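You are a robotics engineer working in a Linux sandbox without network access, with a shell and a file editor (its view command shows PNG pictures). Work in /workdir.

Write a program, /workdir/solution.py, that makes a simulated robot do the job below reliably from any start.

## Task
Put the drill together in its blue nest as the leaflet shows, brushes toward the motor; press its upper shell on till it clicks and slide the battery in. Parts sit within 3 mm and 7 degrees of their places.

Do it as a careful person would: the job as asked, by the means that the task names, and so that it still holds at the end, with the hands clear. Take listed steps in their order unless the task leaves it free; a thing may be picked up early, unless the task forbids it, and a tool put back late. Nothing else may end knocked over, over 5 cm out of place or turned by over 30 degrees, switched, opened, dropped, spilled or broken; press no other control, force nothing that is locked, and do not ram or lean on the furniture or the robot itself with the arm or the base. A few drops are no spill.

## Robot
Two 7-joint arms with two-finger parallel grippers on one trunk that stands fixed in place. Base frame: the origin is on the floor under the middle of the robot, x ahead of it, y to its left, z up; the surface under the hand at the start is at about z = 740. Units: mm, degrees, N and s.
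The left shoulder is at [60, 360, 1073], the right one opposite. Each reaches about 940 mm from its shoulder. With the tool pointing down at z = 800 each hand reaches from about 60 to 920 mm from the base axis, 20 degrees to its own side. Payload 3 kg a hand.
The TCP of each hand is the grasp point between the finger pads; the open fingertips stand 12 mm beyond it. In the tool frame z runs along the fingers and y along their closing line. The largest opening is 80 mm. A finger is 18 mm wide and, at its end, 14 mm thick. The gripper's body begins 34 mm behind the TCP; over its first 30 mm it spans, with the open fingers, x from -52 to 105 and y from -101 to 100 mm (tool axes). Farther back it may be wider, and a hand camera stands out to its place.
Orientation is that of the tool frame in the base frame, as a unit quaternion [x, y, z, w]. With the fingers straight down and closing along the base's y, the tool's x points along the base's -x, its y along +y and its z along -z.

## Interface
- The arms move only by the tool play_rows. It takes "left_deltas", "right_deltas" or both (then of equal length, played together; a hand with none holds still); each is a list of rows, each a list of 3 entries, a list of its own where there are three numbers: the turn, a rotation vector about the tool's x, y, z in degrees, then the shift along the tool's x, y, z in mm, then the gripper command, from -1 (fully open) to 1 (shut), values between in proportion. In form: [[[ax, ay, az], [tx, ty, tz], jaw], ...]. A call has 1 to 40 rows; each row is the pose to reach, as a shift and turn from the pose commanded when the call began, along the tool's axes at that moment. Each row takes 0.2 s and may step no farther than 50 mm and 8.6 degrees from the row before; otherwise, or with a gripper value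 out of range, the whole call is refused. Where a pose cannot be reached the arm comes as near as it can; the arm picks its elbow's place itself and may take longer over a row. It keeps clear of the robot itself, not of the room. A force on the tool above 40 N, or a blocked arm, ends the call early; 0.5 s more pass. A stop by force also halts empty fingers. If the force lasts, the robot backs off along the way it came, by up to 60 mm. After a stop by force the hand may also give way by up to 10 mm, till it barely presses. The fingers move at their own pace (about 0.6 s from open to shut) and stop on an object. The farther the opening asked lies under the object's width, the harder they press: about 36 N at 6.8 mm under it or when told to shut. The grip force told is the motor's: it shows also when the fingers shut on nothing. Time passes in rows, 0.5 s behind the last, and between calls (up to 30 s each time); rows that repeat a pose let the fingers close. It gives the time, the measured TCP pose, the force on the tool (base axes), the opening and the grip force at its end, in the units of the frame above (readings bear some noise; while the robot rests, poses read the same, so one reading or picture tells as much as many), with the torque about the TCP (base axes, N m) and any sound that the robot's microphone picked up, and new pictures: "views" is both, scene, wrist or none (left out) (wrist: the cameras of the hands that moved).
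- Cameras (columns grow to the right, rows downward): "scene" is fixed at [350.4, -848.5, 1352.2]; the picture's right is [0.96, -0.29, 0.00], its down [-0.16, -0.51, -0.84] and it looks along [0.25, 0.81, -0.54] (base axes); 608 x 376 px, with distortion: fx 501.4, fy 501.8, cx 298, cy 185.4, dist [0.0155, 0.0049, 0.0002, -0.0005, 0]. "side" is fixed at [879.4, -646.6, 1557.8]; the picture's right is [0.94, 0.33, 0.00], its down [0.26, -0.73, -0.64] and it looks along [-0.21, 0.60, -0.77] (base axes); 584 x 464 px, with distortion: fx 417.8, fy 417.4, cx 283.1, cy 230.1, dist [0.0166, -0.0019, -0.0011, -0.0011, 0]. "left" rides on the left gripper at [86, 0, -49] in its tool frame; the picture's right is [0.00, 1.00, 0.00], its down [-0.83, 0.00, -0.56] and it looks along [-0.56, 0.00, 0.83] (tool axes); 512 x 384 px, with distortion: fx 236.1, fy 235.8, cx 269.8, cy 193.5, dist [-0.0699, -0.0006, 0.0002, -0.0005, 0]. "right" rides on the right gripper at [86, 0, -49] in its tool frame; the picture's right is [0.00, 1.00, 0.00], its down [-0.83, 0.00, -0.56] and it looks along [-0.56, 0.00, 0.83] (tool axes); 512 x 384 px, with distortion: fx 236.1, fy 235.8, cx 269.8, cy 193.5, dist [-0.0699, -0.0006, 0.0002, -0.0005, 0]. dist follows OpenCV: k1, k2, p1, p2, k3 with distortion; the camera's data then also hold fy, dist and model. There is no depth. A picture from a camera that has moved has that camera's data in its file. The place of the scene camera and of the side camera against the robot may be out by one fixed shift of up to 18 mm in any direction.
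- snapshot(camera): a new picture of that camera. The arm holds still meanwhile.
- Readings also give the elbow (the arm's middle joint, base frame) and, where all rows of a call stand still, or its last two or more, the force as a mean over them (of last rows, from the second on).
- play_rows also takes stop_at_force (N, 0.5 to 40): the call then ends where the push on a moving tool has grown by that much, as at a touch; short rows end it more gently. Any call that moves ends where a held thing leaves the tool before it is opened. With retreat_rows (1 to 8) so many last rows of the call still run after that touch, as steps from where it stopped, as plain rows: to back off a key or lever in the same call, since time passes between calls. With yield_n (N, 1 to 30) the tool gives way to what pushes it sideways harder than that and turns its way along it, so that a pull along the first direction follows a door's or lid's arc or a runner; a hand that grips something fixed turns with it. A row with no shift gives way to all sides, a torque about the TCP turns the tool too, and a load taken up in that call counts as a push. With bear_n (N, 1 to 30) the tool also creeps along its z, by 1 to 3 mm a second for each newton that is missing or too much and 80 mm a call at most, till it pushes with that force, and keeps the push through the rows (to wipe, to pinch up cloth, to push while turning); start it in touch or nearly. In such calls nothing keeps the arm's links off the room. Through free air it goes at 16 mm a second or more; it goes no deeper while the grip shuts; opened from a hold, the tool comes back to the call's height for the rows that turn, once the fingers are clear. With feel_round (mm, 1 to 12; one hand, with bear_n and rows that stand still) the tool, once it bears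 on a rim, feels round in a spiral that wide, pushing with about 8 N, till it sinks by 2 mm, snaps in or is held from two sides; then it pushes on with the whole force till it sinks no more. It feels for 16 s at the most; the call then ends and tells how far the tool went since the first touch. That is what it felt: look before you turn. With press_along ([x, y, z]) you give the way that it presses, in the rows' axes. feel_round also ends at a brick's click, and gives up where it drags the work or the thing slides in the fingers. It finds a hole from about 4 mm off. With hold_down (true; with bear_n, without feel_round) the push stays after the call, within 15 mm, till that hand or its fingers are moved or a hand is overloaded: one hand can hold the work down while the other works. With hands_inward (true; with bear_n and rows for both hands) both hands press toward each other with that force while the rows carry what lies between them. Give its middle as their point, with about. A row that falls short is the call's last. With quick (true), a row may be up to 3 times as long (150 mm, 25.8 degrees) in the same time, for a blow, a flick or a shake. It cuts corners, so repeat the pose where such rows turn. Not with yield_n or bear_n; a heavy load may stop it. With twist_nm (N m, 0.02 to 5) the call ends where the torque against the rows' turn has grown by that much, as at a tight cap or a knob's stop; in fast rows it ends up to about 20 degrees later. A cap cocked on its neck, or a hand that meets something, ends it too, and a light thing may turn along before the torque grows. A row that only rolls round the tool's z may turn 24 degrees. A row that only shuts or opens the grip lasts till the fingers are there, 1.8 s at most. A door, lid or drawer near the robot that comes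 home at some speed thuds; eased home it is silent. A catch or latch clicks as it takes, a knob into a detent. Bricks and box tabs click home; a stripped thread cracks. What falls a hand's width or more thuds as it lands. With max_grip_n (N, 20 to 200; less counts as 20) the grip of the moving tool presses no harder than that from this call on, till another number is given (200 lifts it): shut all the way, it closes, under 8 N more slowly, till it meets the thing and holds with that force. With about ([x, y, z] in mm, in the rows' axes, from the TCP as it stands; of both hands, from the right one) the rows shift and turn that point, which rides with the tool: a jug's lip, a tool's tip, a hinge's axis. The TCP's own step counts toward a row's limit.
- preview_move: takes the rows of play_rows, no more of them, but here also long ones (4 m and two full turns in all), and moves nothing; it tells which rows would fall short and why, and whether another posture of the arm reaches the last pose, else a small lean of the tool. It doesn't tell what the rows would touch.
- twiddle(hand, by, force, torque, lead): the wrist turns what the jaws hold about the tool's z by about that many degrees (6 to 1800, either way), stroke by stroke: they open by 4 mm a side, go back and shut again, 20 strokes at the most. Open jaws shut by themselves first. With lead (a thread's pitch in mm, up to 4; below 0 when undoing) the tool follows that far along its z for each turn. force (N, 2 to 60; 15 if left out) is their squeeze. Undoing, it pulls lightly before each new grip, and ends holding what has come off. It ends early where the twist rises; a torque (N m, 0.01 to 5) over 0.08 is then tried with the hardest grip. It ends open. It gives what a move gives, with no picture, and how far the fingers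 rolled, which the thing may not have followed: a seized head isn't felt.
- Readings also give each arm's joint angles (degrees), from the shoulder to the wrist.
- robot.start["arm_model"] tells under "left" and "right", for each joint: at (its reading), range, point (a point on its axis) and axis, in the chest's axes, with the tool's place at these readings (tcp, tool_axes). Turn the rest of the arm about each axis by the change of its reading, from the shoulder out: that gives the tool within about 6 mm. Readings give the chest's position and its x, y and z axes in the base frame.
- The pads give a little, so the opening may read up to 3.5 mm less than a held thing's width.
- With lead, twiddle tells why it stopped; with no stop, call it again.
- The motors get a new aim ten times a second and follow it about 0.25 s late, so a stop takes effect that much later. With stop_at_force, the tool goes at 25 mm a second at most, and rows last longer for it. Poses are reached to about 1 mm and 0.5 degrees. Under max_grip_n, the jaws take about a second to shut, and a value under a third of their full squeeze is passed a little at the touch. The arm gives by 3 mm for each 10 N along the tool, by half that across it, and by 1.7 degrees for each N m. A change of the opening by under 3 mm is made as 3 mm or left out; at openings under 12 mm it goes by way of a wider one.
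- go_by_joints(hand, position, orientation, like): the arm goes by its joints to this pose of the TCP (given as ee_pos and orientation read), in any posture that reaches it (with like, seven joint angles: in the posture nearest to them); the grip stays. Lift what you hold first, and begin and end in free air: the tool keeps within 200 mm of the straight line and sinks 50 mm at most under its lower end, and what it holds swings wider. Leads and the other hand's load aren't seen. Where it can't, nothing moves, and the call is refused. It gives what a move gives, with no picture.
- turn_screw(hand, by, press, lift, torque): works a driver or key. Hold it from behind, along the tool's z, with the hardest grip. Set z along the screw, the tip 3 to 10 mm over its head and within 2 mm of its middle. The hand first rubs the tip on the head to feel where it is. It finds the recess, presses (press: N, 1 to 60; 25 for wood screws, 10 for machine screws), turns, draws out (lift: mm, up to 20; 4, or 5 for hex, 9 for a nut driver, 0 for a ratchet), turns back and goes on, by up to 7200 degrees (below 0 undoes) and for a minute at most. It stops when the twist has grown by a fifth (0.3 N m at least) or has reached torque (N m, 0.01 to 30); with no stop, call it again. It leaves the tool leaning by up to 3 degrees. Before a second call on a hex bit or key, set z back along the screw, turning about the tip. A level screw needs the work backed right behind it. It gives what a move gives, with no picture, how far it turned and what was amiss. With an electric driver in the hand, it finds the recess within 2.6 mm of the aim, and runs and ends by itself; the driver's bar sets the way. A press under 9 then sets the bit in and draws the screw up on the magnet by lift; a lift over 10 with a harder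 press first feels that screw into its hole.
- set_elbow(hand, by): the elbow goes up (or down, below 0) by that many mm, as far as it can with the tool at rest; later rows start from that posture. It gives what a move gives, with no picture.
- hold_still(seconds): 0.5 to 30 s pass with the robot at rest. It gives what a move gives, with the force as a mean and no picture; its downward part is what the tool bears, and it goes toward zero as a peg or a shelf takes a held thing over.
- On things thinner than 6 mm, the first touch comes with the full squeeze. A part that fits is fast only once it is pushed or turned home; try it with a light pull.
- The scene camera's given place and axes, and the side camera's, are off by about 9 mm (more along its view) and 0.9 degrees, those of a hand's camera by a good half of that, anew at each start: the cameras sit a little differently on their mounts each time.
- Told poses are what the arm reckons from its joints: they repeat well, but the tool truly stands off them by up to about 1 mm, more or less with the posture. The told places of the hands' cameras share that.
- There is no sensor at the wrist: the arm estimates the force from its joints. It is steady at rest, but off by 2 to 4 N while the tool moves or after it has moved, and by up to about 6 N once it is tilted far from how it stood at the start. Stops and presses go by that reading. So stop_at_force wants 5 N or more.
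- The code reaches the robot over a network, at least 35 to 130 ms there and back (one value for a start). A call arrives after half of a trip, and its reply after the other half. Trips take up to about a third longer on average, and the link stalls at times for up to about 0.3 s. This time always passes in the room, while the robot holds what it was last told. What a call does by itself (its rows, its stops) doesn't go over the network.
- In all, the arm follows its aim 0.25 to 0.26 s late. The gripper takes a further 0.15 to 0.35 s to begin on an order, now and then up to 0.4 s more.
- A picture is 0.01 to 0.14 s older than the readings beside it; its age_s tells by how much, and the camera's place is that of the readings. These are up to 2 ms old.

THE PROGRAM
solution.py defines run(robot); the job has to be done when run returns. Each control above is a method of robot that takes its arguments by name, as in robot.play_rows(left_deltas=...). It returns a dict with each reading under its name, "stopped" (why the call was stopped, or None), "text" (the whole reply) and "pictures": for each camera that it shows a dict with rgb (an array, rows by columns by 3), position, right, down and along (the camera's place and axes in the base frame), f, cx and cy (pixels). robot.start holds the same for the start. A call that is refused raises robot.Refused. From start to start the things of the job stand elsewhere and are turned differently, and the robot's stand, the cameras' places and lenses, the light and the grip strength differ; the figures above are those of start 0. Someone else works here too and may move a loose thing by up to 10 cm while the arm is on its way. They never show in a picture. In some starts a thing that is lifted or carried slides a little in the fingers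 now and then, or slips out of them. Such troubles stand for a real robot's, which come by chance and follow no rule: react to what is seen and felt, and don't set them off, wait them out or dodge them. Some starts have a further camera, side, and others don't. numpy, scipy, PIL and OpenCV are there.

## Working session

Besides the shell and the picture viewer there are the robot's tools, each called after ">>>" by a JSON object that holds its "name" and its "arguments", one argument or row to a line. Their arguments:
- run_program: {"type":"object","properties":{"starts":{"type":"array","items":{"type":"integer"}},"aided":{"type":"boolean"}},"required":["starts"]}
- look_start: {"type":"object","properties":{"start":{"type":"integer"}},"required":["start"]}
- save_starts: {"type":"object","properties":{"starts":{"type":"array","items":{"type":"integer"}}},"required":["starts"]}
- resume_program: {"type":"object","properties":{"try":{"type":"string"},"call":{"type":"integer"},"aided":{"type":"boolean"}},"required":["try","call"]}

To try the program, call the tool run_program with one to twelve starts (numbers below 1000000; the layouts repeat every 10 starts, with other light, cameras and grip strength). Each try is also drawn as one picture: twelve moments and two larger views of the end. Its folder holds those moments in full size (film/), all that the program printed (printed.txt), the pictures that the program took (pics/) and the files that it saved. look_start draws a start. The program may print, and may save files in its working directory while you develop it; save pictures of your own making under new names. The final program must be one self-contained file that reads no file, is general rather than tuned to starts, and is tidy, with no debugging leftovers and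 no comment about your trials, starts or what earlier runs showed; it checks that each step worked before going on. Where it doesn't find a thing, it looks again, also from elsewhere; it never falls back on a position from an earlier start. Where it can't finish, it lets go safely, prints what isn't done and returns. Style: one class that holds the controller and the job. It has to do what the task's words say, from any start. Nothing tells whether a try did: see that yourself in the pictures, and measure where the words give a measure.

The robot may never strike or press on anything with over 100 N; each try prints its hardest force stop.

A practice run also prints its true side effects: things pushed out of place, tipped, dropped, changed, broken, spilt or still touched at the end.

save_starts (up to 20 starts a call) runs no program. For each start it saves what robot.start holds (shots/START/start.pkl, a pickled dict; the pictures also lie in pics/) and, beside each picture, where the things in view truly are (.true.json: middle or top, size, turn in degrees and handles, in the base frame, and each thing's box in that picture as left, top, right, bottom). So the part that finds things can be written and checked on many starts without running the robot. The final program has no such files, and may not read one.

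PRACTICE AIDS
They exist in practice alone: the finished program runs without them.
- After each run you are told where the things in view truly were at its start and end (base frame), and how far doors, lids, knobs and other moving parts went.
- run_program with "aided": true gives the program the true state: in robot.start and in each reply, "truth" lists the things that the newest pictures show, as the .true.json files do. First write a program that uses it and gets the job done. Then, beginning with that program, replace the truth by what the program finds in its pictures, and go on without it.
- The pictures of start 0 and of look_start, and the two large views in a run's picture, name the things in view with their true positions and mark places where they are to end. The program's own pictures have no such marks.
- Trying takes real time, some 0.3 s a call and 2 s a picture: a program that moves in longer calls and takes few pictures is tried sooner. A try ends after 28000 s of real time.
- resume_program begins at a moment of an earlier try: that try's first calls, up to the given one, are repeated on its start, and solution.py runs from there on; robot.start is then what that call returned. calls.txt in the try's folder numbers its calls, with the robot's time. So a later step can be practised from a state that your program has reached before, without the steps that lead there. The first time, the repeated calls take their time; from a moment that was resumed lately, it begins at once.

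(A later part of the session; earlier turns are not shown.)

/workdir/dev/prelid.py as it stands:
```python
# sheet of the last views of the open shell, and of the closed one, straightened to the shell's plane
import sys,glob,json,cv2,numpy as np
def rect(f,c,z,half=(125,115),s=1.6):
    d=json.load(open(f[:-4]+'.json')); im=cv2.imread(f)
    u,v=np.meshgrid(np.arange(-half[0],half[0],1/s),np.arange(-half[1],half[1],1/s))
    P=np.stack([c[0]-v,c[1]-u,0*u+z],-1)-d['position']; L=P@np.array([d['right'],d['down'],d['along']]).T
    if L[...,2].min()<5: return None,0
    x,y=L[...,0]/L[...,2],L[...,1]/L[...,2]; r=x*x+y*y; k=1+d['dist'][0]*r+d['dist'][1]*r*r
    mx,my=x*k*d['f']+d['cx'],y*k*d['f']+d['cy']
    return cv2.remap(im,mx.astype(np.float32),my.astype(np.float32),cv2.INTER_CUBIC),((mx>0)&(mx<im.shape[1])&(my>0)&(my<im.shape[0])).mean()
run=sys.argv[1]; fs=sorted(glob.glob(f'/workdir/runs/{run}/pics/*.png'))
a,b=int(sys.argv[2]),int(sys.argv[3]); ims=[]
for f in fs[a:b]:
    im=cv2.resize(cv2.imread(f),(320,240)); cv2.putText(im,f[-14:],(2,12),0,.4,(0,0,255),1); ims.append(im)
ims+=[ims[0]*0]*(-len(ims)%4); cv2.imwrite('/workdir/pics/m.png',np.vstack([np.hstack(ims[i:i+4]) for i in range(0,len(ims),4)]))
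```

```bash
cd /workdir; sed -n 95,181p src/b_models.py; grep -n "def hand_parts" -A16 src/b_models.py; sed -n 120,160p runs/057_start145/calls.txt | tr '\n' ';'; ls runs/055_start135/state_*; cat dev/t47.py
```

```text
def gear_unit():
    axis = pose((0, 0, 20.7))
    return [drum("steel", axis, (13.9, 17.1), (18, 20.6), (59.9, 20.6), (60.9, 19.6)),
            drum("steel", axis, (-5, 16.1), (18, 16.1)), drum("black", axis, (55, 5.5), (61, 5.5)),
            drum("black", axis, (-20.1, 19.1), (-19.1, 20.1), (1, 20.1), (2, 19.1)),
            drum("black", axis, (-25, 15), (-15, 15)),
            drum("black", axis, (-52.8, 15.7), (-49.8, 18.7), (-21.8, 18.7)),
            drum("steel", axis, (-56, 9), (-52.3, 14)), drum("steel", axis, (-62.6, 3), (-55, 4))]


def dark_square(inner, outer):
    """From the colours of an end's middle and rim: above 0 if it is the top of a brush holder."""
    return 0.72 - inner[0] / outer[0]


def metal_cap(inner, _):
    """From the colour of an end's middle: above 0 if it is the top of the capacitor."""
    return inner[0] / inner[2] - 0.8


def kind(name, solids, seats, grips, symmetry=360, axis=None, topples=True, flip=None, mark=None,
         sags=False, entry=0.0, back=None):
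    """A sort of part. A grip is (x, y, z of the TCP, closing direction, width, weight against it).

    It looks the same after a turn by symmetry about its z, and after any turn about its axis.
    It has the same shape when turned over about flip; then a mark may tell its top.
    One that doesn't topple in a fall may still come to lean. One that sags leans out of its place.
    The hand brings it from back, if given, else from above, to entry over its seat.
    """
    body = shape(solids)
    if body.radius > 40:
        body = shape(solids, 3)
    ways = np.array([(1, 0, 0), (0, 1, 0), (-1, 0, 0), (0, -1, 0), (0, 0, 1)], float)
    others = [toppled(body, way) for way in ways] if topples else [unit(way - 2 * UP) for way in ways[:4]]
    back = back or (0, 0, max(RIM + 5 - seats[0][2, 3] - entry, 14))
    return Record(name=name, shape=body, seats=seats, grips=grips, symmetry=symmetry, axis=axis, flip=flip,
                  mark=mark, sags=sags, downs=[-UP] + others, entry=pose((0, 0, entry)), back=np.array(back, float))


def kinds():
    """The parts in the leaflet's order; seats are poses in the shell's frame."""
    upright = pose(tilt=-90)
    return [
        kind("brush holder",
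             [block("brass", 6, 5.5, (0, 24), 0.6, 1), block("black", 2.8, (0, 7.7), (8.3, 15.9)),
              block("black", 2.9, (-0.9, 5.1), (20, 24.1))],
             [pose((40.9, 15.5 * s, 18), 90 + 90 * s) for s in SIDES],
             [(0, 0, 26, 0, 12, 0), (0, 0, 28.5, 90, 11, 3)], flip=(0, 1, 0), mark=dark_square),
        kind("dust filter",
             [block("cream", 3.5, 15, (0, 26), 0.8, 1)]
             + [block("brown", 3.55, (y - 1.85, y + 1.85), (4.2, 21.8)) for y in range(-10, 11, 5)],
             [pose((61.8, 0, 17))], [(0, 0, 27, 90, 30, 0), (0, 0, 29.5, 0, 7, 2)], 180, flip=(0, 1, 0)),
        kind("reversing lever", wall_part("yellow", 4.45, 11.3),
             [HANDLE @ pose((-23.5, -37.4, 19.2), 90)],
             [(0, 3.5, 23.8, 0, 9, 0), (0, 3.5, 23.8, 90, 15.6, 1)], sags=True),
        kind("work light",
             wall_part("white", 7.5, 6.4) + [drum("lens", pose((0, 0, 12), 90), (5, 4.5), (6.9, 4.5))],
             [pose((-51, -26.5, 19.2), 180)], [(0, 1, 23.8, 90, 11, 0), (0, 1, 23.8, 0, 15, 1)]),
        kind("speed slide",
             wall_part("red", 8.5, 6.4) + [block("red", (x - 0.5, x + 0.5), (5, 7), (6, 18)) for x in (-4, 0, 4)],
             [pose((-41, 26.5, 19.2))], [(0, 1, 23.8, 90, 11, 0), (0, 1, 23.8, 0, 17, 1)]),
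        kind("belt clip", wall_part("steel", 7, 7.4) + [block("steel", (-29.8, 6.8), (5.6, 7.5), (7.2, 19.6))],
             [HANDLE @ pose((23.5, -135.4, 19.2), -90)],
             [(0, 1.5, 23.8, 90, 12, 0), (0, -4.5, 23.8, 0, 14, 3)], sags=True),
        kind("motor", motor(), [pose((11, 0, 11.9))], [(0, 0, 27, 90, 36, 0), (10, 0, 21, 0, 67.5, 3)],
             axis=(1, 0, 0), topples=False, entry=3.7),
        kind("gear unit", gear_unit(), [pose((-75.3, 0, 9.3))],
             [(-10, 0, 23.2, 90, 40, 0), (-35, 0, 23.2, 90, 37.4, 3)], axis=(1, 0, 0), topples=False),
        kind("terminal block",
             [block("grey", 13, 4.5, (0, 30), 1, 1)]
             + [block("gold", (4.55 * s, 9.45 * s), 4.6, (12.2, 30.05)) for s in SIDES],
             [HANDLE @ pose((0, -109.85, 14.4))], [(0, 0, 30, 90, 9, 0), (0, 0, 30, 0, 26, 1)], 180),
        kind("control board",
             [block("green", 13, 4.2, (0, 32), 0.7, 1)]
             + [block(material, (2.65 * s, 9.35 * s), 4.35, z) for s in SIDES
                for material, z in (("black", (13, 24.6)), ("steel", (24.6, 29.3)))],
             [HANDLE @ pose((0, -97.15, 14))], [(0, 3.5, 30.5, 0, 26, 0), (0, 0, 30.5, 90, 8.6, 1)], 180),
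        kind("capacitor",
             [drum("blue", upright, (0, 6.45), (29.4, 6.45), (30, 5.85)),
              drum("steel", upright, (28, 5.15), (30.1, 5.15))],
             [HANDLE @ pose((0, -81.9, 14.4))], [(0, 1.5, 30.3, 0, 13, 0)], 15, axis=(0, 0, 1),
             flip=(0, 1, 0), mark=metal_cap),
        kind("trigger switch",
             [block("black", 12.95, 12.95, (0, 32), 0.6, 1.2), block("orange", (-28, -12), 5.55, (10.7, 21.5)),
              block("orange", (-36.9, -27), 12.9, (8.1, 24.9))],
             [HANDLE @ pose((0, -58.4, 14))], [(0, 0, 37.6, 0, 26, 1), (0, 0, 30.5, 90, 26, 0)], flip=(1, 0, 0)),
219:def hand_parts():
220-    """In the tool's frame: the gripper's body with its camera, and the finger on the side of +y."""
221-    body = [("white", np.array([(a * x, b * 101, z) for x, z in ((21, -34), (33, -64), (33, -115))
222-                                for a in SIDES for b in SIDES], float)),
223-            block("black", (-54, 0), 20, (-88, -43)), block("black", (0, 80), 12, (-88, -56)),
224-            block("black", (72, 109), 20, (-88, -44)), block("white", 46, 92, (-165, -110)),
225-            block("white", 70, 70, (-290, -165))]
226-    knuckle = np.array([(9 * s, y, z) for s in SIDES for y, z in
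227-                        ((0, 0), (14, 0), (0, -36), (27, -22), (27, -36))], float)
228-    return shape(body, 8), shape([block("black", 9, (0, 14), (-6, 11.5)), ("white", knuckle)], 3)
120 300.9 s play_rows;121 306.1 s play_rows;122 307.5 s play_rows;123 308.8 s play_rows;124 309.6 s play_rows;125 310.3 s play_rows;126 311.1 s play_rows;127 311.8 s play_rows;128 315.2 s play_rows;129 316.0 s play_rows;130 317.9 s play_rows;131 319.5 s play_rows;132 321.1 s play_rows;133 324.1 s play_rows;134 326.4 s go_by_joints;135 326.5 s preview_move;136 331.1 s play_rows;137 332.7 s play_rows;138 334.4 s play_rows;139 340.0 s play_rows;140 344.2 s play_rows;141 349.2 s play_rows;142 359.1 s play_rows;143 362.5 s play_rows;144 363.3 s play_rows;145 365.2 s play_rows;146 366.1 s play_rows;147 367.4 s play_rows;148 368.2 s play_rows;149 370.2 s play_rows;150 374.4 s play_rows;151 380.6 s play_rows;152 384.8 s play_rows;153 390.4 s play_rows;154 403.1 s play_rows;155 410.9 s play_rows;156 414.6 s play_rows;157 420.2 s play_rows;158 435.1 s play_rows;159 443.0 s play_rows;160 446.6 s play_rows;runs/055_start135/state_043.pkl
runs/055_start135/state_058.pkl
runs/055_start135/state_078.pkl
runs/055_start135/state_093.pkl
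runs/055_start135/state_114.pkl
runs/055_start135/state_146.pkl
runs/055_start135/state_167.pkl
runs/055_start135/state_185.pkl
runs/055_start135/state_200.pkl
runs/055_start135/state_215.pkl
runs/055_start135/state_232.pkl
runs/055_start135/state_249.pkl
runs/055_start135/state_267.pkl
runs/055_start135/state_289.pkl
runs/055_start135/state_317.pkl
runs/055_start135/state_341.pkl
runs/055_start135/state_358.pkl
# planning on made-up layouts: parts strewn over the region the practice layouts cover
exec(open('/workdir/dev/rv.py').read()); trace=lambda *a:None
runs=['045_start100','045_start101','045_start102','041_start93','045_start104','041_start95','042_start86','046_start107','045_start98','045_start99']
jobs=[]
for run in runs:
    L=log.load(run); n=int(sorted(glob.glob(f'/workdir/runs/{run}/state_*.pkl'))[0][-7:-4]); job=job_at(run,n,L); job.reading=reply(L,0); job.L=None; job.shell.shape=lower_shell(); jobs.append(job)
P=np.array([middle(p) for j in jobs for p in j.parts if p.pose is not None]); print(P.min(0),P.max(0))
if len(sys.argv)<2:
    for j in jobs:
        print('nest',j.shell.pose[:2,3],'cards',[(c.pose[:2,3].round(),round(heading(c.pose))) for c in j.cards],'min gap parts %.0f'%min(distance(p,[q for q in j.parts if q is not p],60) for p in j.parts),
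          'plate %.0f'%min(distance(p,[j.plate],60) for p in j.parts),'card %.0f'%min(distance(p,j.cards,90) for p in j.parts),'r max %.0f'%max(length(middle(p)[:2]) for p in j.parts),'min %.0f'%min(length(middle(p)[:2]) for p in j.parts))
```

```bash
cd /workdir; cmp solution.py /tmp/final_v11.py && echo same; wc -l solution.py src/*.py; cat dev/prelid2.py; ls runs | tail -20
```

```text
same
  1864 solution.py
   251 src/a_geom.py
   228 src/b_models.py
   183 src/c_vision.py
   285 src/d_search.py
   933 src/e_job.py
  3744 total
import sys,glob,json,cv2,numpy as np
src=open('/workdir/dev/prelid.py').read().split('run=sys.argv')[0]; exec(src)
ims=[]
for run,cy,n in (('052_start127',16,437),('053_start132',-84,430),('053_start133',-84,411),('053_start137',16,414)):
    im,_=rect(f'/workdir/runs/{run}/pics/{n}_right.png',(650,cy-10),775,(85,100),3.0); cv2.putText(im,run,(4,16),0,.6,(0,0,255),1); ims.append(im)
cv2.imwrite('/workdir/pics/m.png',np.vstack([np.hstack(ims[:2]),np.hstack(ims[2:])]))
054_start126
054_start133
055_start120
055_start126
055_start133
055_start134
055_start135
055_start137
056_start138
056_start139
056_start140
056_start141
056_start142
056_start143
057_start144
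057_start145
057_start146
057_start147
057_start148
057_start149
```

```bash
cd /workdir; grep -n "leaning_takes" src/*.py; grep -n "def " src/*.py | head -150
```

```text
src/e_job.py:579:    def leaning_takes(self, part, frame):
src/e_job.py:661:        for takes in islice(chain(() if fallen else self.leaning_takes(part, frame), self.tipping_takes(part, frame)),
src/a_geom.py:22:def pose(position=(0, 0, 0), yaw=0.0, tilt=0.0, roll=0.0):
src/a_geom.py:29:def nudge(step):
src/a_geom.py:37:def raised(frame, height):
src/a_geom.py:41:def pivot(point, **angles):
src/a_geom.py:46:def six(frame):
src/a_geom.py:50:def inverse(frame):
src/a_geom.py:54:def angle_between(one, other):
src/a_geom.py:58:def apply(frame, points):
src/a_geom.py:62:def heading(frame):
src/a_geom.py:66:def wrap(angle):
src/a_geom.py:70:def length(vectors):
src/a_geom.py:74:def unit(vectors):
src/a_geom.py:78:def dot(a, b):
src/a_geom.py:84:def span(limits):
src/a_geom.py:88:def block(material, x, y, z, bevel=0.0, foot=0.0, corner=0.0):
src/a_geom.py:103:def drum(material, frame, *profile):
src/a_geom.py:110:def placed(frame, solids):
src/a_geom.py:114:def face_samples(triangles, step):
src/a_geom.py:125:def shape(solids, step=1.5):
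src/a_geom.py:160:def clearance(body, points):
src/a_geom.py:166:def toppled(body, down):
src/a_geom.py:175:def levelling(down):
src/a_geom.py:180:def centred(body, place, turn):
src/a_geom.py:186:def standing(body, spot, turn):
src/a_geom.py:192:def thing(body, frame):
src/a_geom.py:196:def middle(item):
src/a_geom.py:200:def summit(item):
src/a_geom.py:204:def bottom(item):
src/a_geom.py:208:def distance(item, others, most):
src/a_geom.py:224:def cast(scene, eye, targets):
src/b_models.py:23:def wall(x, y, top=RIM):
src/b_models.py:27:def pocket(x, y, a, b, top):
src/b_models.py:33:def bend(x, y, first, last):
src/b_models.py:38:def cradle(x, side, radius):
src/b_models.py:45:def notched(*stations):
src/b_models.py:50:def lower_shell():
src/b_models.py:74:def upper_shell():
src/b_models.py:82:def wall_part(material, half, outer):
src/b_models.py:88:def motor():
src/b_models.py:96:def gear_unit():
src/b_models.py:106:def dark_square(inner, outer):
src/b_models.py:111:def metal_cap(inner, _):
src/b_models.py:116:def kind(name, solids, seats, grips, symmetry=360, axis=None, topples=True, flip=None, mark=None,
src/b_models.py:135:def kinds():
src/b_models.py:192:def nest_plate():
src/b_models.py:204:def nest_sketch():
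src/b_models.py:210:def leaflet():
src/b_models.py:219:def hand_parts():
src/c_vision.py:4:def table_colour(rgb, guess):
src/c_vision.py:16:def camera_pose(picture):
src/c_vision.py:21:def straighten(picture, white):
src/c_vision.py:34:def project(view, points):
src/c_vision.py:39:def rays(view, pixels):
src/c_vision.py:43:def sample(image, pixels):
src/c_vision.py:48:def flat_index(view, pixels):
src/c_vision.py:55:def in_frame(view, pixels):
src/c_vision.py:59:def shaded(material, normal):
src/c_vision.py:63:def unhidden(item, eye, scene):
src/c_vision.py:70:def outline(item, eye, scene, crease=0.5):
src/c_vision.py:92:def profiles(item, view, scene, reach):
src/c_vision.py:115:def peaks(profile):
src/c_vision.py:127:def levers(profile, frame):
src/c_vision.py:133:def solve(rows, offsets, trust, stiffness, strain, scale):
src/c_vision.py:143:def refine(item, views, scene, freedom, reaches=(4, 2.5, 1.5, 1.5)):
src/c_vision.py:163:def calibrate(views, camera, nest, scene):
src/d_search.py:7:def tints(colours):
src/d_search.py:13:def likeness(features, material):
src/d_search.py:22:def grown(mask, size=5):
src/d_search.py:26:def silhouettes(view, items):
src/d_search.py:32:def painted(view, outlines, filled=True):
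src/d_search.py:39:def cover(view, items):
src/d_search.py:44:def evidence(view, known=(), hidden=()):
src/d_search.py:69:def odds(maps, material):
src/d_search.py:77:def blurred(maps, blur):
src/d_search.py:85:def spaced(rows, count, weight):
src/d_search.py:92:def template(body, towards):
src/d_search.py:115:def scores(maps, body, centres, turns, blur=0.5):
src/d_search.py:139:def best_maps(atlas, point, count=3):
src/d_search.py:147:def grid(centre, reach, pitch):
src/d_search.py:153:def yawed(turn, angles):
src/d_search.py:157:def matches(body, atlas, centres, turns, pitch):
src/d_search.py:176:def polish(body, atlas, place, turn, scene, pitch=4.0, sweep=15.0, loose=False):
src/d_search.py:200:def identify(body, atlas, trials, scene, pitch, count=8, alike=3, loose=False):
src/d_search.py:216:def merit(item):
src/d_search.py:221:def top_sign(item, views, scene, mark):
src/d_search.py:236:def unrolled(item, axis):
src/d_search.py:242:def sphere(count):
src/d_search.py:248:def rough_shift(views, body, frame):
src/d_search.py:265:def card_scores(atlas, feet, yaw):
src/d_search.py:277:def find_card(atlas, foot, reach):
src/e_job.py:11:def tool_pose(stance):
src/e_job.py:16:def between_fingers(body, tool, depth=TIP):
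src/e_job.py:23:def tip_depth(tilt):
src/e_job.py:28:def is_upright(frame):
src/e_job.py:32:def is_head_down(frame):
src/e_job.py:36:def pitch_for(part):
src/e_job.py:41:def attitudes(part, down):
src/e_job.py:50:    def __init__(self, robot):
src/e_job.py:69:    def read(self, hand, name):
src/e_job.py:72:    def tool(self, hand):
src/e_job.py:76:    def fingers(self, tool, gap):
src/e_job.py:79:    def view(self, hand):
src/e_job.py:90:    def is_held(self, item):
src/e_job.py:93:    def things(self, but=None):
src/e_job.py:98:    def backdrop(self, part):
src/e_job.py:102:    def around(self, item):
src/e_job.py:107:    def take_note(self, hand):
src/e_job.py:122:    def stance(self, hand, tool):
src/e_job.py:128:    def easy_yaw(self, hand, place):
src/e_job.py:132:    def slack(self, hand, tool):
src/e_job.py:139:    def room(self, tool, gap, part=None, most=8.0, load=None):
src/e_job.py:148:    def at_cruise(self, tool):
src/e_job.py:154:    def path(self, hand, tools, step, turn=7.5):
src/e_job.py:162:    def rows(self, hand, tools):
src/e_job.py:170:    def play(self, hand, tools, look=False, **options):
src/e_job.py:184:    def move(self, hand, *tools, step=None, look=False):
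src/e_job.py:195:    def feel(self, hand, tool, step, force=7, look=False):
src/e_job.py:199:    def descend(self, hand, tool, look=False):
src/e_job.py:205:    def settle(self, hand, point, goal, tolerance, way=(0, 0, 0)):
src/e_job.py:219:    def set_gap(self, hand, gap, look=False):
src/e_job.py:223:    def prepare(self, hand):
src/e_job.py:229:    def travel(self, hand, goal, look=False):
src/e_job.py:233:    def bypasses(self, hand, start, end):
src/e_job.py:245:    def cross(self, hand, goal, look=False):
src/e_job.py:261:    def park(self, hand):
src/e_job.py:273:    def peer(self, hand, place, yaw=0):
src/e_job.py:283:    def look_round(self, hand, point, height=95, count=3):
src/e_job.py:303:    def overlook(self, hand, tool, point):
src/e_job.py:314:    def find_nest(self):
src/e_job.py:327:    def overview(self, hand):
src/e_job.py:332:    def calibrate_hand(self, hand):
src/e_job.py:348:    def survey(self):
src/e_job.py:363:    def find_parts(self, atlas):
src/e_job.py:384:    def elbow_room(self, spots, part, most):
src/e_job.py:393:    def search(self, part, atlas, spots, downs, alike=3):
src/e_job.py:400:    def footings(self, part, centre, reach):
src/e_job.py:406:    def in_work_place(self, points):
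src/e_job.py:409:    def nearer_hand(self, point):
src/e_job.py:412:    def atlas_for(self, part, views):
src/e_job.py:418:    def guesses(self, part):
src/e_job.py:420:        def sightings(views, centre, reach):
src/e_job.py:437:    def close_views(self, part, point):
src/e_job.py:440:    def examine(self, part, point):
src/e_job.py:465:    def relocate(self, part):
src/e_job.py:478:    def recognise(self, part, views):
src/e_job.py:499:    def review(self, place):
src/e_job.py:507:    def measure_shell(self, views):
src/e_job.py:519:    def fits(self, part, frame):
src/e_job.py:525:    def is_seated(self, part, views):
src/e_job.py:533:    def verify(self, hand, part, views):
```

```bash
cd /workdir; sed -n 1,470p src/e_job.py
```

```text
# ---------------------------------------------------------------- the job

DOWN = np.diag([-1.0, 1.0, -1.0, 1.0])
TIP = 11.5
FIELD = (305, 372)
PLANNING_SECONDS = 150
SIDESTEPS = [(0, 0), (0, 0), (1, 0), (-1, 0), (0, 1), (0, -1), (1, 1), (-1, -1), (1, -1), (-1, 1)]


def tool_pose(stance):
    """The tool's pose from its position and the yaw, tilt and roll away from straight down."""
    return pose(stance[:3], *stance[3:]) @ DOWN


def between_fingers(body, tool, depth=TIP):
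    """The limits, along the closing line, of what lies between the fingers; the tool is in the shape's frame."""
    x, y, z = apply(inverse(tool), body.points).T
    y = np.r_[0, y[(abs(x) < 9.5) & (z < depth)]]
    return y.min(), y.max()


def tip_depth(tilt):
    """How far the fingertips of a tilted tool reach below its TCP."""
    return TIP * np.cos(np.radians(tilt)) + 9 * abs(np.sin(np.radians(tilt)))


def is_upright(frame):
    return frame[2, 2] > np.cos(np.radians(4))


def is_head_down(frame):
    return frame[2, 2] < -0.65


def pitch_for(part):
    """The spacing of places in a search for a part."""
    return max(4, part.shape.radius / 9)


def attitudes(part, down):
    """The turns to try in a search for a part that has a direction down."""
    whole = part.kind.symmetry if down[2] == -1 else 360
    return yawed(levelling(down), np.arange(0, whole, 15 if part.shape.radius > 40 else 22.5))


class DrillJob:
    """Drives both arms and builds the drill. A step that goes wrong raises RuntimeError."""

    def __init__(self, robot):
        self.robot, self.reading = robot, robot.start
        self.palm, self.finger = hand_parts()
        self.table = thing(shape([block("table", (0, 1400), 1200, (-40, 0))], 400), pose((0, 0, TABLE)))
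        self.sketch, self.shell, self.plate = (thing(body(), None) for body in (nest_sketch, lower_shell, nest_plate))
        self.parts = [Record(kind=sort, shape=sort.shape, seat=seat, pose=None, home=False, lost=True, tries=0,
                             failed=[])
                      for sort in kinds() for seat in sort.seats]
        self.lid, self.battery = self.parts[-2:]
        self.cards, self.latched, self.bump = [], False, None
        self.hands = [Record(name="right", side=-1), Record(name="left", side=1)]
        for hand in self.hands:
            hand.shoulder = np.add(self.reading["chest position"], (60, 360 * hand.side, 0))
            hand.aim, hand.gap, hand.load, hand.white = self.tool(hand), 80.0, None, np.array([155.0, 150, 136])
            hand.camera = hand.mount = inverse(hand.aim) @ camera_pose(self.reading["pictures"][hand.name])
            hand.posture, hand.first_view = self.read(hand, "joint angles"), self.view(hand)

    # ------------------------------------------------------------ sensing

    def read(self, hand, name):
        return np.array(self.reading[f"{hand.name}_{name}"], float)

    def tool(self, hand):
        turn = Rotation.from_quat(self.read(hand, "orientation")).as_rotvec(degrees=True)
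        return nudge(np.r_[self.read(hand, "ee_pos"), turn])

    def fingers(self, tool, gap):
        return [thing(self.finger, tool @ pose((0, s * gap / 2, 0), 90 - 90 * s)) for s in SIDES]

    def view(self, hand):
        """The hand's picture of the last reply."""
        picture = self.reading["pictures"][hand.name]
        hand.white = table_colour(picture["rgb"], hand.white)
        view = straighten(picture, hand.white)
        view.tool = camera_pose(picture) @ inverse(hand.mount)
        view.tool[:3, 3] = self.read(hand, "ee_pos")
        view.pose = view.tool @ hand.camera
        view.near = self.fingers(view.tool, self.read(hand, "finger_gap"))
        return view

    def is_held(self, item):
        return item is self.hands[0].load or item is self.hands[1].load

    def things(self, but=None):
        """Everything that is known to stand on the table."""
        return [item for item in [self.shell, self.plate] + self.cards + self.parts
                if item.pose is not None and item is not but and not self.is_held(item)]

    def backdrop(self, part):
        """The things, other than a part, whose poses are sure."""
        return [item for item in self.things(part) if not item.lost]

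    def around(self, item):
        """What may hide a thing or lie behind it."""
        return [self.table] + [other for other in self.backdrop(item)
                               if length(middle(other) - middle(item)) < other.shape.radius + item.shape.radius + 60]

    def take_note(self, hand):
        """Follow what the last reply tells of the shell's catch and of the hand's load."""
        heard = str(self.reading.get("heard"))
        snap, pop = max(heard.rfind("snap"), heard.rfind("click")), heard.rfind("pop")
        if snap != pop:
            self.latched = snap > pop
        part, gap = hand.load, self.read(hand, "finger_gap")
        if part and (gap < 3 or (gap < part.width - 3 and self.read(hand, "grasp_force") < 8)):
            hand.load, hand.aim = None, self.tool(hand)
            part.pose, part.lost = hand.aim @ part.hold, True
            part.pose[2, 3] = TABLE
            raise RuntimeError(f"the {part.kind.name} slipped out of the fingers")

    # ------------------------------------------------------------ moving

    def stance(self, hand, tool):
        """Position, yaw, tilt and roll of a tool pose, with the yaw nearest the middle of the wrist's range."""
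        yaw, tilt, roll = Rotation.from_matrix((tool @ DOWN)[:3, :3]).as_euler("ZYX", degrees=True)
        easy = self.easy_yaw(hand, tool[:3, 3])
        return np.r_[tool[:3, 3], easy + wrap(yaw - easy), tilt, roll]

    def easy_yaw(self, hand, place):
        x, y, _ = place - hand.shoulder
        return np.degrees(np.arctan2(y, x)) - 45 * hand.side

    def slack(self, hand, tool):
        """How far a pose lies within the arm's reach and the wrist's turn."""
        x, y, z = apply(inverse(tool), hand.shoulder)
        stretch = np.hypot(np.hypot(x, y) - 88, z + 207)
        turn = abs(self.stance(hand, tool)[3] - self.easy_yaw(hand, tool[:3, 3]))
        return min(716 - stretch, stretch - 300, 152 - turn)

    def room(self, tool, gap, part=None, most=8.0, load=None):
        """How far a hand and its load stay from everything but the part that it handles."""
        others = self.things(part)
        movers = [thing(self.palm, tool)] + self.fingers(tool, gap)
        movers += [thing(load.shape, tool @ load.hold)] if load else []
        for item, margin in zip(movers, (3, 0, 0, 0)):
            most = distance(item, others, min(bottom(item) - TABLE, most + margin)) - margin
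        return most

    def at_cruise(self, tool):
        """A tool pose, raised if need be till the hand and a load would pass over the work."""
        top = max([TABLE + 48] + [summit(part) for part in self.parts if not part.lost and not self.is_held(part)])
        lowest = min(tool[2, 3] - TIP, bottom(thing(self.palm, tool)) + 12)
        return raised(tool, max(0, top + 32.5 - lowest))

    def path(self, hand, tools, step, turn=7.5):
        """Poses along straight lines from each tool pose to the next."""
        stances, poses = [self.stance(hand, tool) for tool in tools], []
        for first, last in zip(stances, stances[1:]):
            count = int(max(length(last[:3] - first[:3]) / step, length(last[3:] - first[3:]) / turn)) + 1
            poses += [tool_pose(stance) for stance in np.linspace(first, last, count + 1)[1:]]
        return poses

    def rows(self, hand, tools):
        rows, before = [], np.zeros(3)
        for tool in tools:
            shift, turn = np.split(six(inverse(hand.aim) @ tool), 2)
            before = min(turn, turn - 360 * unit(turn), key=lambda way: length(way - before))
            rows.append([before.tolist(), shift.tolist(), 1 - hand.gap / 40])
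        return {hand.name + "_deltas": rows}

    def play(self, hand, tools, look=False, **options):
        """Play tool poses as rows; tells whether they ran to their end."""
        tools = tools + tools[-1:] * look
        for first in range(0, len(tools), 40):
            batch, views = tools[first:first + 40], "wrist" if look and first + 40 >= len(tools) else "none"
            self.reading = self.robot.play_rows(views=views, **self.rows(hand, batch), **options)
            hand.aim, miss = batch[-1], six(inverse(batch[-1]) @ self.tool(hand))
            trace("play", hand, options, miss, self.reading)  # dev
            self.take_note(hand)
            if self.reading["stopped"] or (not options and length(miss[:3]) > 12):
                hand.aim = self.tool(hand)
                return False
        return True

    def move(self, hand, *tools, step=None, look=False):
        """Go through free air along straight lines; with look, returns the view from the end.

        Rows are relative, so the reckoned aim is drawn toward the measured place, lest the two drift apart.
        """
        step = step or (20 if hand.load else 35)
        if not self.play(hand, self.path(hand, (hand.aim,) + tools, step), look):
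            raise RuntimeError(f"the {hand.name} arm stopped short: {self.reading['stopped']}")
        hand.aim = pose((self.tool(hand) - hand.aim)[:3, 3] / 2) @ hand.aim
        return self.view(hand) if look else None

    def feel(self, hand, tool, step, force=7, look=False):
        """Go to a pose, stopping at a touch; tells whether it got there."""
        return self.play(hand, self.path(hand, (hand.aim, tool), step), look, stop_at_force=force)

    def descend(self, hand, tool, look=False):
        """Go down through what ought to be free air; the place of a touch is kept, to be looked into."""
        if not self.feel(hand, tool, 5, look=look):
            self.bump = tool[:3, 3]
            raise RuntimeError(f"the {hand.name} hand met something on its way down")

    def settle(self, hand, point, goal, tolerance, way=(0, 0, 0)):
        """Correct what the joints' friction leaves, till a point that rides on the tool is at its goal.

        With a way, the tool creeps along it, and only the miss across it counts.
        """
        for _ in range(6):
            miss = goal - apply(self.tool(hand), point)
            miss -= np.multiply(way, miss @ way)
            if length(miss) < tolerance:
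                return
            if length((hand.aim - self.tool(hand))[:3, 3]) > 6:
                raise RuntimeError(f"something holds the {hand.name} hand back")
            self.play(hand, [pose(0.7 * miss + np.multiply(way, 0.4)) @ hand.aim])

    def set_gap(self, hand, gap, look=False):
        hand.gap = float(np.clip(gap, 0, 80))
        self.play(hand, [hand.aim] * 4, look)

    def prepare(self, hand):
        """Get the other arm out of the way, and this one out of a posture that has wound itself up."""
        self.park(self.hands[hand is self.hands[0]])
        if not hand.load and abs(self.read(hand, "joint angles")[2]) > 45:
            self.park(hand)

    def travel(self, hand, goal, look=False):
        self.prepare(hand)
        return self.cross(hand, goal, look)

    def bypasses(self, hand, start, end):
        """Short ways by one corner that keep a load from over the open shell, the best first."""
        first, last = self.stance(hand, start), self.stance(hand, end)
        corners = np.r_[first[None, :2], grid(self.shell.pose[:3, 3] - (60, 0, 0), 200, 40)[:, :2]]
        legs = np.array([np.linspace(stance[:2], corners, 16) for stance in (first, last)])
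        spots = np.insert(legs, 2, TABLE + 10, axis=-1).reshape(-1, 3)
        over = clearance(self.lid.shape, apply(inverse(self.shell.pose), spots)).reshape(legs.shape[:3]) < 25
        lengths = length(legs[:, -1] - legs[:, 0])
        for i in np.argsort((lengths * (1 + 4 * over.mean(1))).sum(0))[:25]:
            between = first + (last - first) * lengths[0, i] / (lengths[:, i].sum() + 1e-9)
            yield [start, tool_pose([*corners[i], *between[2:]]), end]

    def cross(self, hand, goal, look=False):
        """Rise, cross over by a free way and come down on the goal."""
        start, end = self.at_cruise(hand.aim), self.at_cruise(goal)
        ways = list(self.bypasses(hand, start, end) if hand.load else []) + [[start, end]]
        for shift in [pose((0, 0, 30))] + [pose((-back, 0, back / 2)) for back in (60, 130, 200)]:
            ways += [[start, shift @ start, end], [start, shift @ end, end], [start, shift @ start, shift @ end, end]]
        hub = np.array([540, 100 * hand.side, max(start[2, 3], end[2, 3]) + 70])
        ways.append([start] + [pose(hub - tool[:3, 3]) @ tool for tool in (start, end)] + [end])
        least = min(4, *(self.room(tool, hand.gap, load=hand.load) - 1 for tool in (start, end)))
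        reach = min(0, self.slack(hand, start)) - 4
        for way in ways:
            if all(self.slack(hand, tool) > reach and self.room(tool, hand.gap, load=hand.load) > least
                   for tool in self.path(hand, way, 20)[:-1]):
                return self.move(hand, *way, goal, look=look)
        raise RuntimeError(f"no free way for the {hand.name} hand")

    def park(self, hand):
        """Lift a hand high over the other arm's way, in the arm's first posture."""
        spot = [660, 330 * hand.side, TABLE + 540]
        if length(hand.aim[:3, 3] - spot) < 20:
            return
        if hand.aim[2, 3] < TABLE + 270:
            self.cross(hand, tool_pose([560, 200 * hand.side, TABLE + 280, 0, 0, 0]))
        self.reading = self.robot.go_by_joints(hand=hand.name, position=spot, orientation=[0, 1, 0, 0],
                                               like=hand.posture.tolist())
        trace("note", "parked", hand.name, self.read(hand, "joint angles"), self.reading["stopped"])  # dev
        hand.aim = self.tool(hand) if self.reading["stopped"] else tool_pose([*spot, 0, 0, 0])

    def peer(self, hand, place, yaw=0):
        """The view from over a place, shifted as far as reach and room demand."""
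        for back in sorted(range(-150, 400, 15), key=abs):
            tool = tool_pose([*(place + back * unit(hand.shoulder - place) * (1, 1, 0)), yaw, 0, 0])
            if self.slack(hand, tool) > 5 and self.room(tool, 80, most=20) > 15:
                self.move(hand, self.at_cruise(hand.aim))
                hand.gap = 80.0
                return self.travel(hand, tool, look=True)
        raise RuntimeError("no place to look from")

    def look_round(self, hand, point, height=95, count=3):
        """Views that show a point from unlike sides, from as near as reach and room allow."""
        stances = np.array([[*spot, self.easy_yaw(hand, spot) + turn, 0, 0] for turn in range(-135, 136, 27)
                            for spot in grid(np.r_[point[:2], TABLE + height], 210, 30)])
        cameras = np.array([tool_pose(stance) @ hand.camera for stance in stances])
        ways = unit(point - cameras[:, :3, 3])
        _, down, depth = np.einsum("nij,ni->jn", cameras[:, :3, :3], ways)
        costs = (length(point - cameras[:, :3, 3]) + 400 * (1 - depth) + 2000 * np.maximum(0, down - 0.2)
                 + 100 * (cast(self.things(), point + (0, 0, 5), cameras[:, :3, 3])[0] < 1))
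        chosen = []
        for _ in range(count):
            free = (i for i in np.argsort(costs) if self.slack(hand, tool_pose(stances[i])) > 5
                    and self.room(tool_pose(stances[i]), 80, most=20) > 15)
            for i in islice(free, 1):
                chosen.append(i)
                costs += 600 * np.maximum(0, ways @ ways[i] - 0.65)
        self.move(hand, self.at_cruise(hand.aim))
        hand.gap = 80.0
        return [self.travel(hand, tool_pose(stances[i]), look=True) for i in sorted(chosen)]

    def overlook(self, hand, tool, point):
        """The view of a point from as steeply above as may be, with the hand turned as for the tool pose."""
        for shift in (60, 40, 20, 0, -20):
            spot = self.at_cruise(pose(-shift * unit(tool[:3, 0] * (1, 1, 0))) @ tool)
            _, down, depth = apply(inverse(spot @ hand.camera), point)
            if down > -0.55 * depth and self.slack(hand, spot) > 0 and self.room(spot, hand.gap, load=hand.load) > 4:
                return self.travel(hand, spot, look=True)
        return self.travel(hand, self.at_cruise(tool), look=True)

    # ------------------------------------------------------------ finding things

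    def find_nest(self):
        body, views = self.sketch.shape, [hand.first_view for hand in self.hands]
        for hand in [None] + self.hands:
            if hand:
                views.append(self.peer(hand, np.array([480, 200 * hand.side, TABLE + 330])))
            places = grid(np.array([620, 0, TABLE + body.middle[2]]), (220, 360), 15)
            found = identify(body, [evidence(view) for view in views], [(places, yawed(np.eye(3), range(0, 360, 10)))],
                             [self.table], 15, 4)
            if found and found.score > 0.2:
                self.sketch.pose = self.shell.pose = self.plate.pose = found.pose
                return
        raise RuntimeError("the nest is not in sight")

    def overview(self, hand):
        """Views of the hand's side of the table."""
        return [self.peer(hand, self.shell.pose[:3, 3] + (x, y * hand.side, 150))
                for x, y in ((-88, 90), (87, 90), (87, 300), (-88, 300), (-263, 300), (-263, 90))]

    def calibrate_hand(self, hand):
        """Find where the camera truly sits, from turned views of the nest; returns the overview it took."""
        centre, body, hand.camera = middle(self.sketch), self.sketch.shape, hand.mount
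        turned = [self.peer(hand, np.r_[centre[:2], TABLE + 115], self.easy_yaw(hand, centre) - hand.side * turn)
                  for turn in (120, 40, -40, -120)]
        overview = self.overview(hand)
        shift, self.shell.pose = rough_shift(turned, body, self.sketch.pose)
        self.plate.pose = self.shell.pose
        hand.camera = calibrate(turned + overview, pose(shift) @ hand.mount, [self.shell, self.plate], [self.table])
        support = refine(self.shell, turned, [self.table, self.plate], np.zeros(6), (1.5,))
        trace("calib", hand, self, support, shift)  # dev
        if support < 0.3:
            raise RuntimeError(f"the {hand.name} camera's pictures do not fit the nest")
        self.sketch.pose = self.shell.pose
        return overview

    def survey(self):
        """Find the nest, the leaflets beside it and the parts."""
        self.find_nest()
        views = [view for hand in self.hands for view in self.calibrate_hand(hand)]
        atlas, foot = [evidence(view, hidden=[self.shell]) for view in views], self.shell.pose[:3, 3] + (150, 0, 0)
        for _ in range(2):
            shown = [maps for side in SIDES for maps in best_maps(atlas, foot + (0, 160 * side, 0), 2)]
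            frame = find_card(shown, foot, 130) if shown else None
            if frame is not None:
                self.cards.append(thing(leaflet(), frame))
                foot = frame[:3, 3] - (0, 560, 0)
        for maps in atlas:
            maps.free &= ~cover(maps.view, self.cards)
        self.find_parts(atlas)

    def find_parts(self, atlas):
        """Give each part its place, the surest first, so that none takes the place of one that is like it."""
        claims = [Record(part=part, score=1, pose=None) for part in self.parts]
        while claims:
            claims.sort(key=lambda claim: claim.score)
            claim, part = claims[-1], claims[-1].part
            if claim.score < 0.1:
                return
            if claim.pose is None:
                spots = grid(self.shell.pose[:3, 3] - (45, 0, 0), FIELD, pitch_for(part))
                found = self.search(part, atlas, spots[self.elbow_room(spots, part, 3) >= 3], part.kind.downs[:1])
                claim.score, claim.pose = (found.score, found.pose) if found else (0, None)
                continue
            part.pose, part.lost = claims.pop().pose, False
            for maps in atlas:
                maps.free &= ~cover(maps.view, [part])
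            for other in claims:
                if other.pose is not None and (other.score < 0.4
                                               or distance(thing(other.part.shape, other.pose), [part], 5) < 5):
                    other.pose = None

    def elbow_room(self, spots, part, most):
        """How far spots on the table lie from everything but a part; no more than most is told."""
        room = np.full(len(spots), float(most))
        for item in self.things(part):
            near = np.flatnonzero(length(spots - middle(item)) < item.shape.radius + most + 10)
            room[near] = np.minimum(room[near],
                                    clearance(item.shape, apply(inverse(item.pose), spots[near] + (0, 0, 5))))
        return room

    def search(self, part, atlas, spots, downs, alike=3):
        """The best match of a part that rests over one of the spots with one of the directions down, or None."""
        body = part.shape
        trials = [(spots + UP * ((body.corners - body.middle) @ down).max(), attitudes(part, down)) for down in downs]
        scene = [self.table, self.shell, self.plate]
        return identify(body, atlas, trials, scene, pitch_for(part), 7 + len(downs), alike)

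    def footings(self, part, centre, reach):
        """Spots on the table, or on what stands on it, about a centre and within the work place."""
        spots, eye = grid(np.r_[centre[:2], TABLE], reach, pitch_for(part)), np.r_[centre[:2], TABLE + 1e4]
        spots[:, 2] += 1e4 * (1 - np.minimum(cast(self.backdrop(part), eye, spots)[0], 1))
        return spots[self.in_work_place(spots)]

    def in_work_place(self, points):
        return (abs(points - self.shell.pose[:3, 3] + (45, 0, 0))[..., :2] < np.add(FIELD, (70, 30))).all(-1)

    def nearer_hand(self, point):
        return min(self.hands, key=lambda hand: length(hand.shoulder - point) - 80 * (hand.aim[2, 3] < TABLE + 400))

    def atlas_for(self, part, views):
        """Maps for a search after one part, in which its twin and the printed ones are left out."""
        known = self.backdrop(part)
        return [evidence(view, known, self.cards + [item for item in known if item.shape is part.shape])
                for view in views]

    def guesses(self, part):
        """Where a part may be: where it was last seen, then round about, then anywhere on the table."""
        def sightings(views, centre, reach):
            atlas = self.atlas_for(part, views)
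            spots = self.footings(part, centre, reach)
            for _ in range(2):
                found = self.search(part, atlas, spots, part.kind.downs)
                if not found or found.score < 0.08:
                    return
                yield middle(found)
                spots = spots[length((spots - middle(found))[:, :2]) > part.shape.radius]

        if part.pose is not None:
            last = middle(part)
            yield last
            yield from sightings([self.peer(self.nearer_hand(last), np.r_[last[:2] + offset, TABLE + 160])
                                  for offset in ((-60, -70), (-60, 70), (70, 70), (70, -70))], last, 160)
        yield from sightings([view for hand in self.hands for view in self.overview(hand)], self.shell.pose[:3, 3], 480)

    def close_views(self, part, point):
        return self.look_round(self.nearer_hand(point), point, 80 + 0.6 * max(part.shape.radius, 25))

    def examine(self, part, point):
        """The best match of a part, in any attitude, from close views of a point; or None."""
        body, pitch, scene = part.shape, pitch_for(part), self.backdrop(part)
        top = (0, 0, 1) if part.pose is None else part.pose[:3, 2] + (0, 0, 0.2)
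        views = self.close_views(part, point)
        atlas = self.atlas_for(part, views)
        resting = self.search(part, atlas, self.footings(part, point, 7 * pitch), part.kind.downs, 12)
        if resting and resting.score > 0.25:
            point = middle(resting)
        places = np.concatenate([grid(point + (0, 0, level * pitch), 2.1 * pitch, pitch) for level in range(-3, 4)])
        places = places[places[:, 2] > TABLE]
        found = identify(body, atlas, [(places, attitudes(part, down)) for down in sphere(60)], [self.table] + scene,
                         pitch, 10, 10, loose=True)
        trace("found", part, found)  # dev
        if resting and (not found or resting.score > found.score - 0.04):
            found = resting
        if found and part.kind.flip:
            sign = top_sign(found, views, scene, part.kind.mark) if part.kind.mark else 0
            if sign + 0.03 * (found.pose[:3, 2] @ top + 0.1) < 0:
                found.pose = centred(body, middle(found), found.pose[:3, :3] * (2 * np.array(part.kind.flip) - 1))
        if found and part.kind.axis:
            found.pose = unrolled(found, part.kind.axis)
        trace("examined", part, found, views, self)  # dev
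        return found

    def relocate(self, part):
        """Find a part anew, looking on till a match is beyond doubt."""
        best = Record(score=0.22, support=0.22, pose=None)
        for point in self.guesses(part):
            found = self.examine(part, point)
            if found and self.in_work_place(middle(found)):
```

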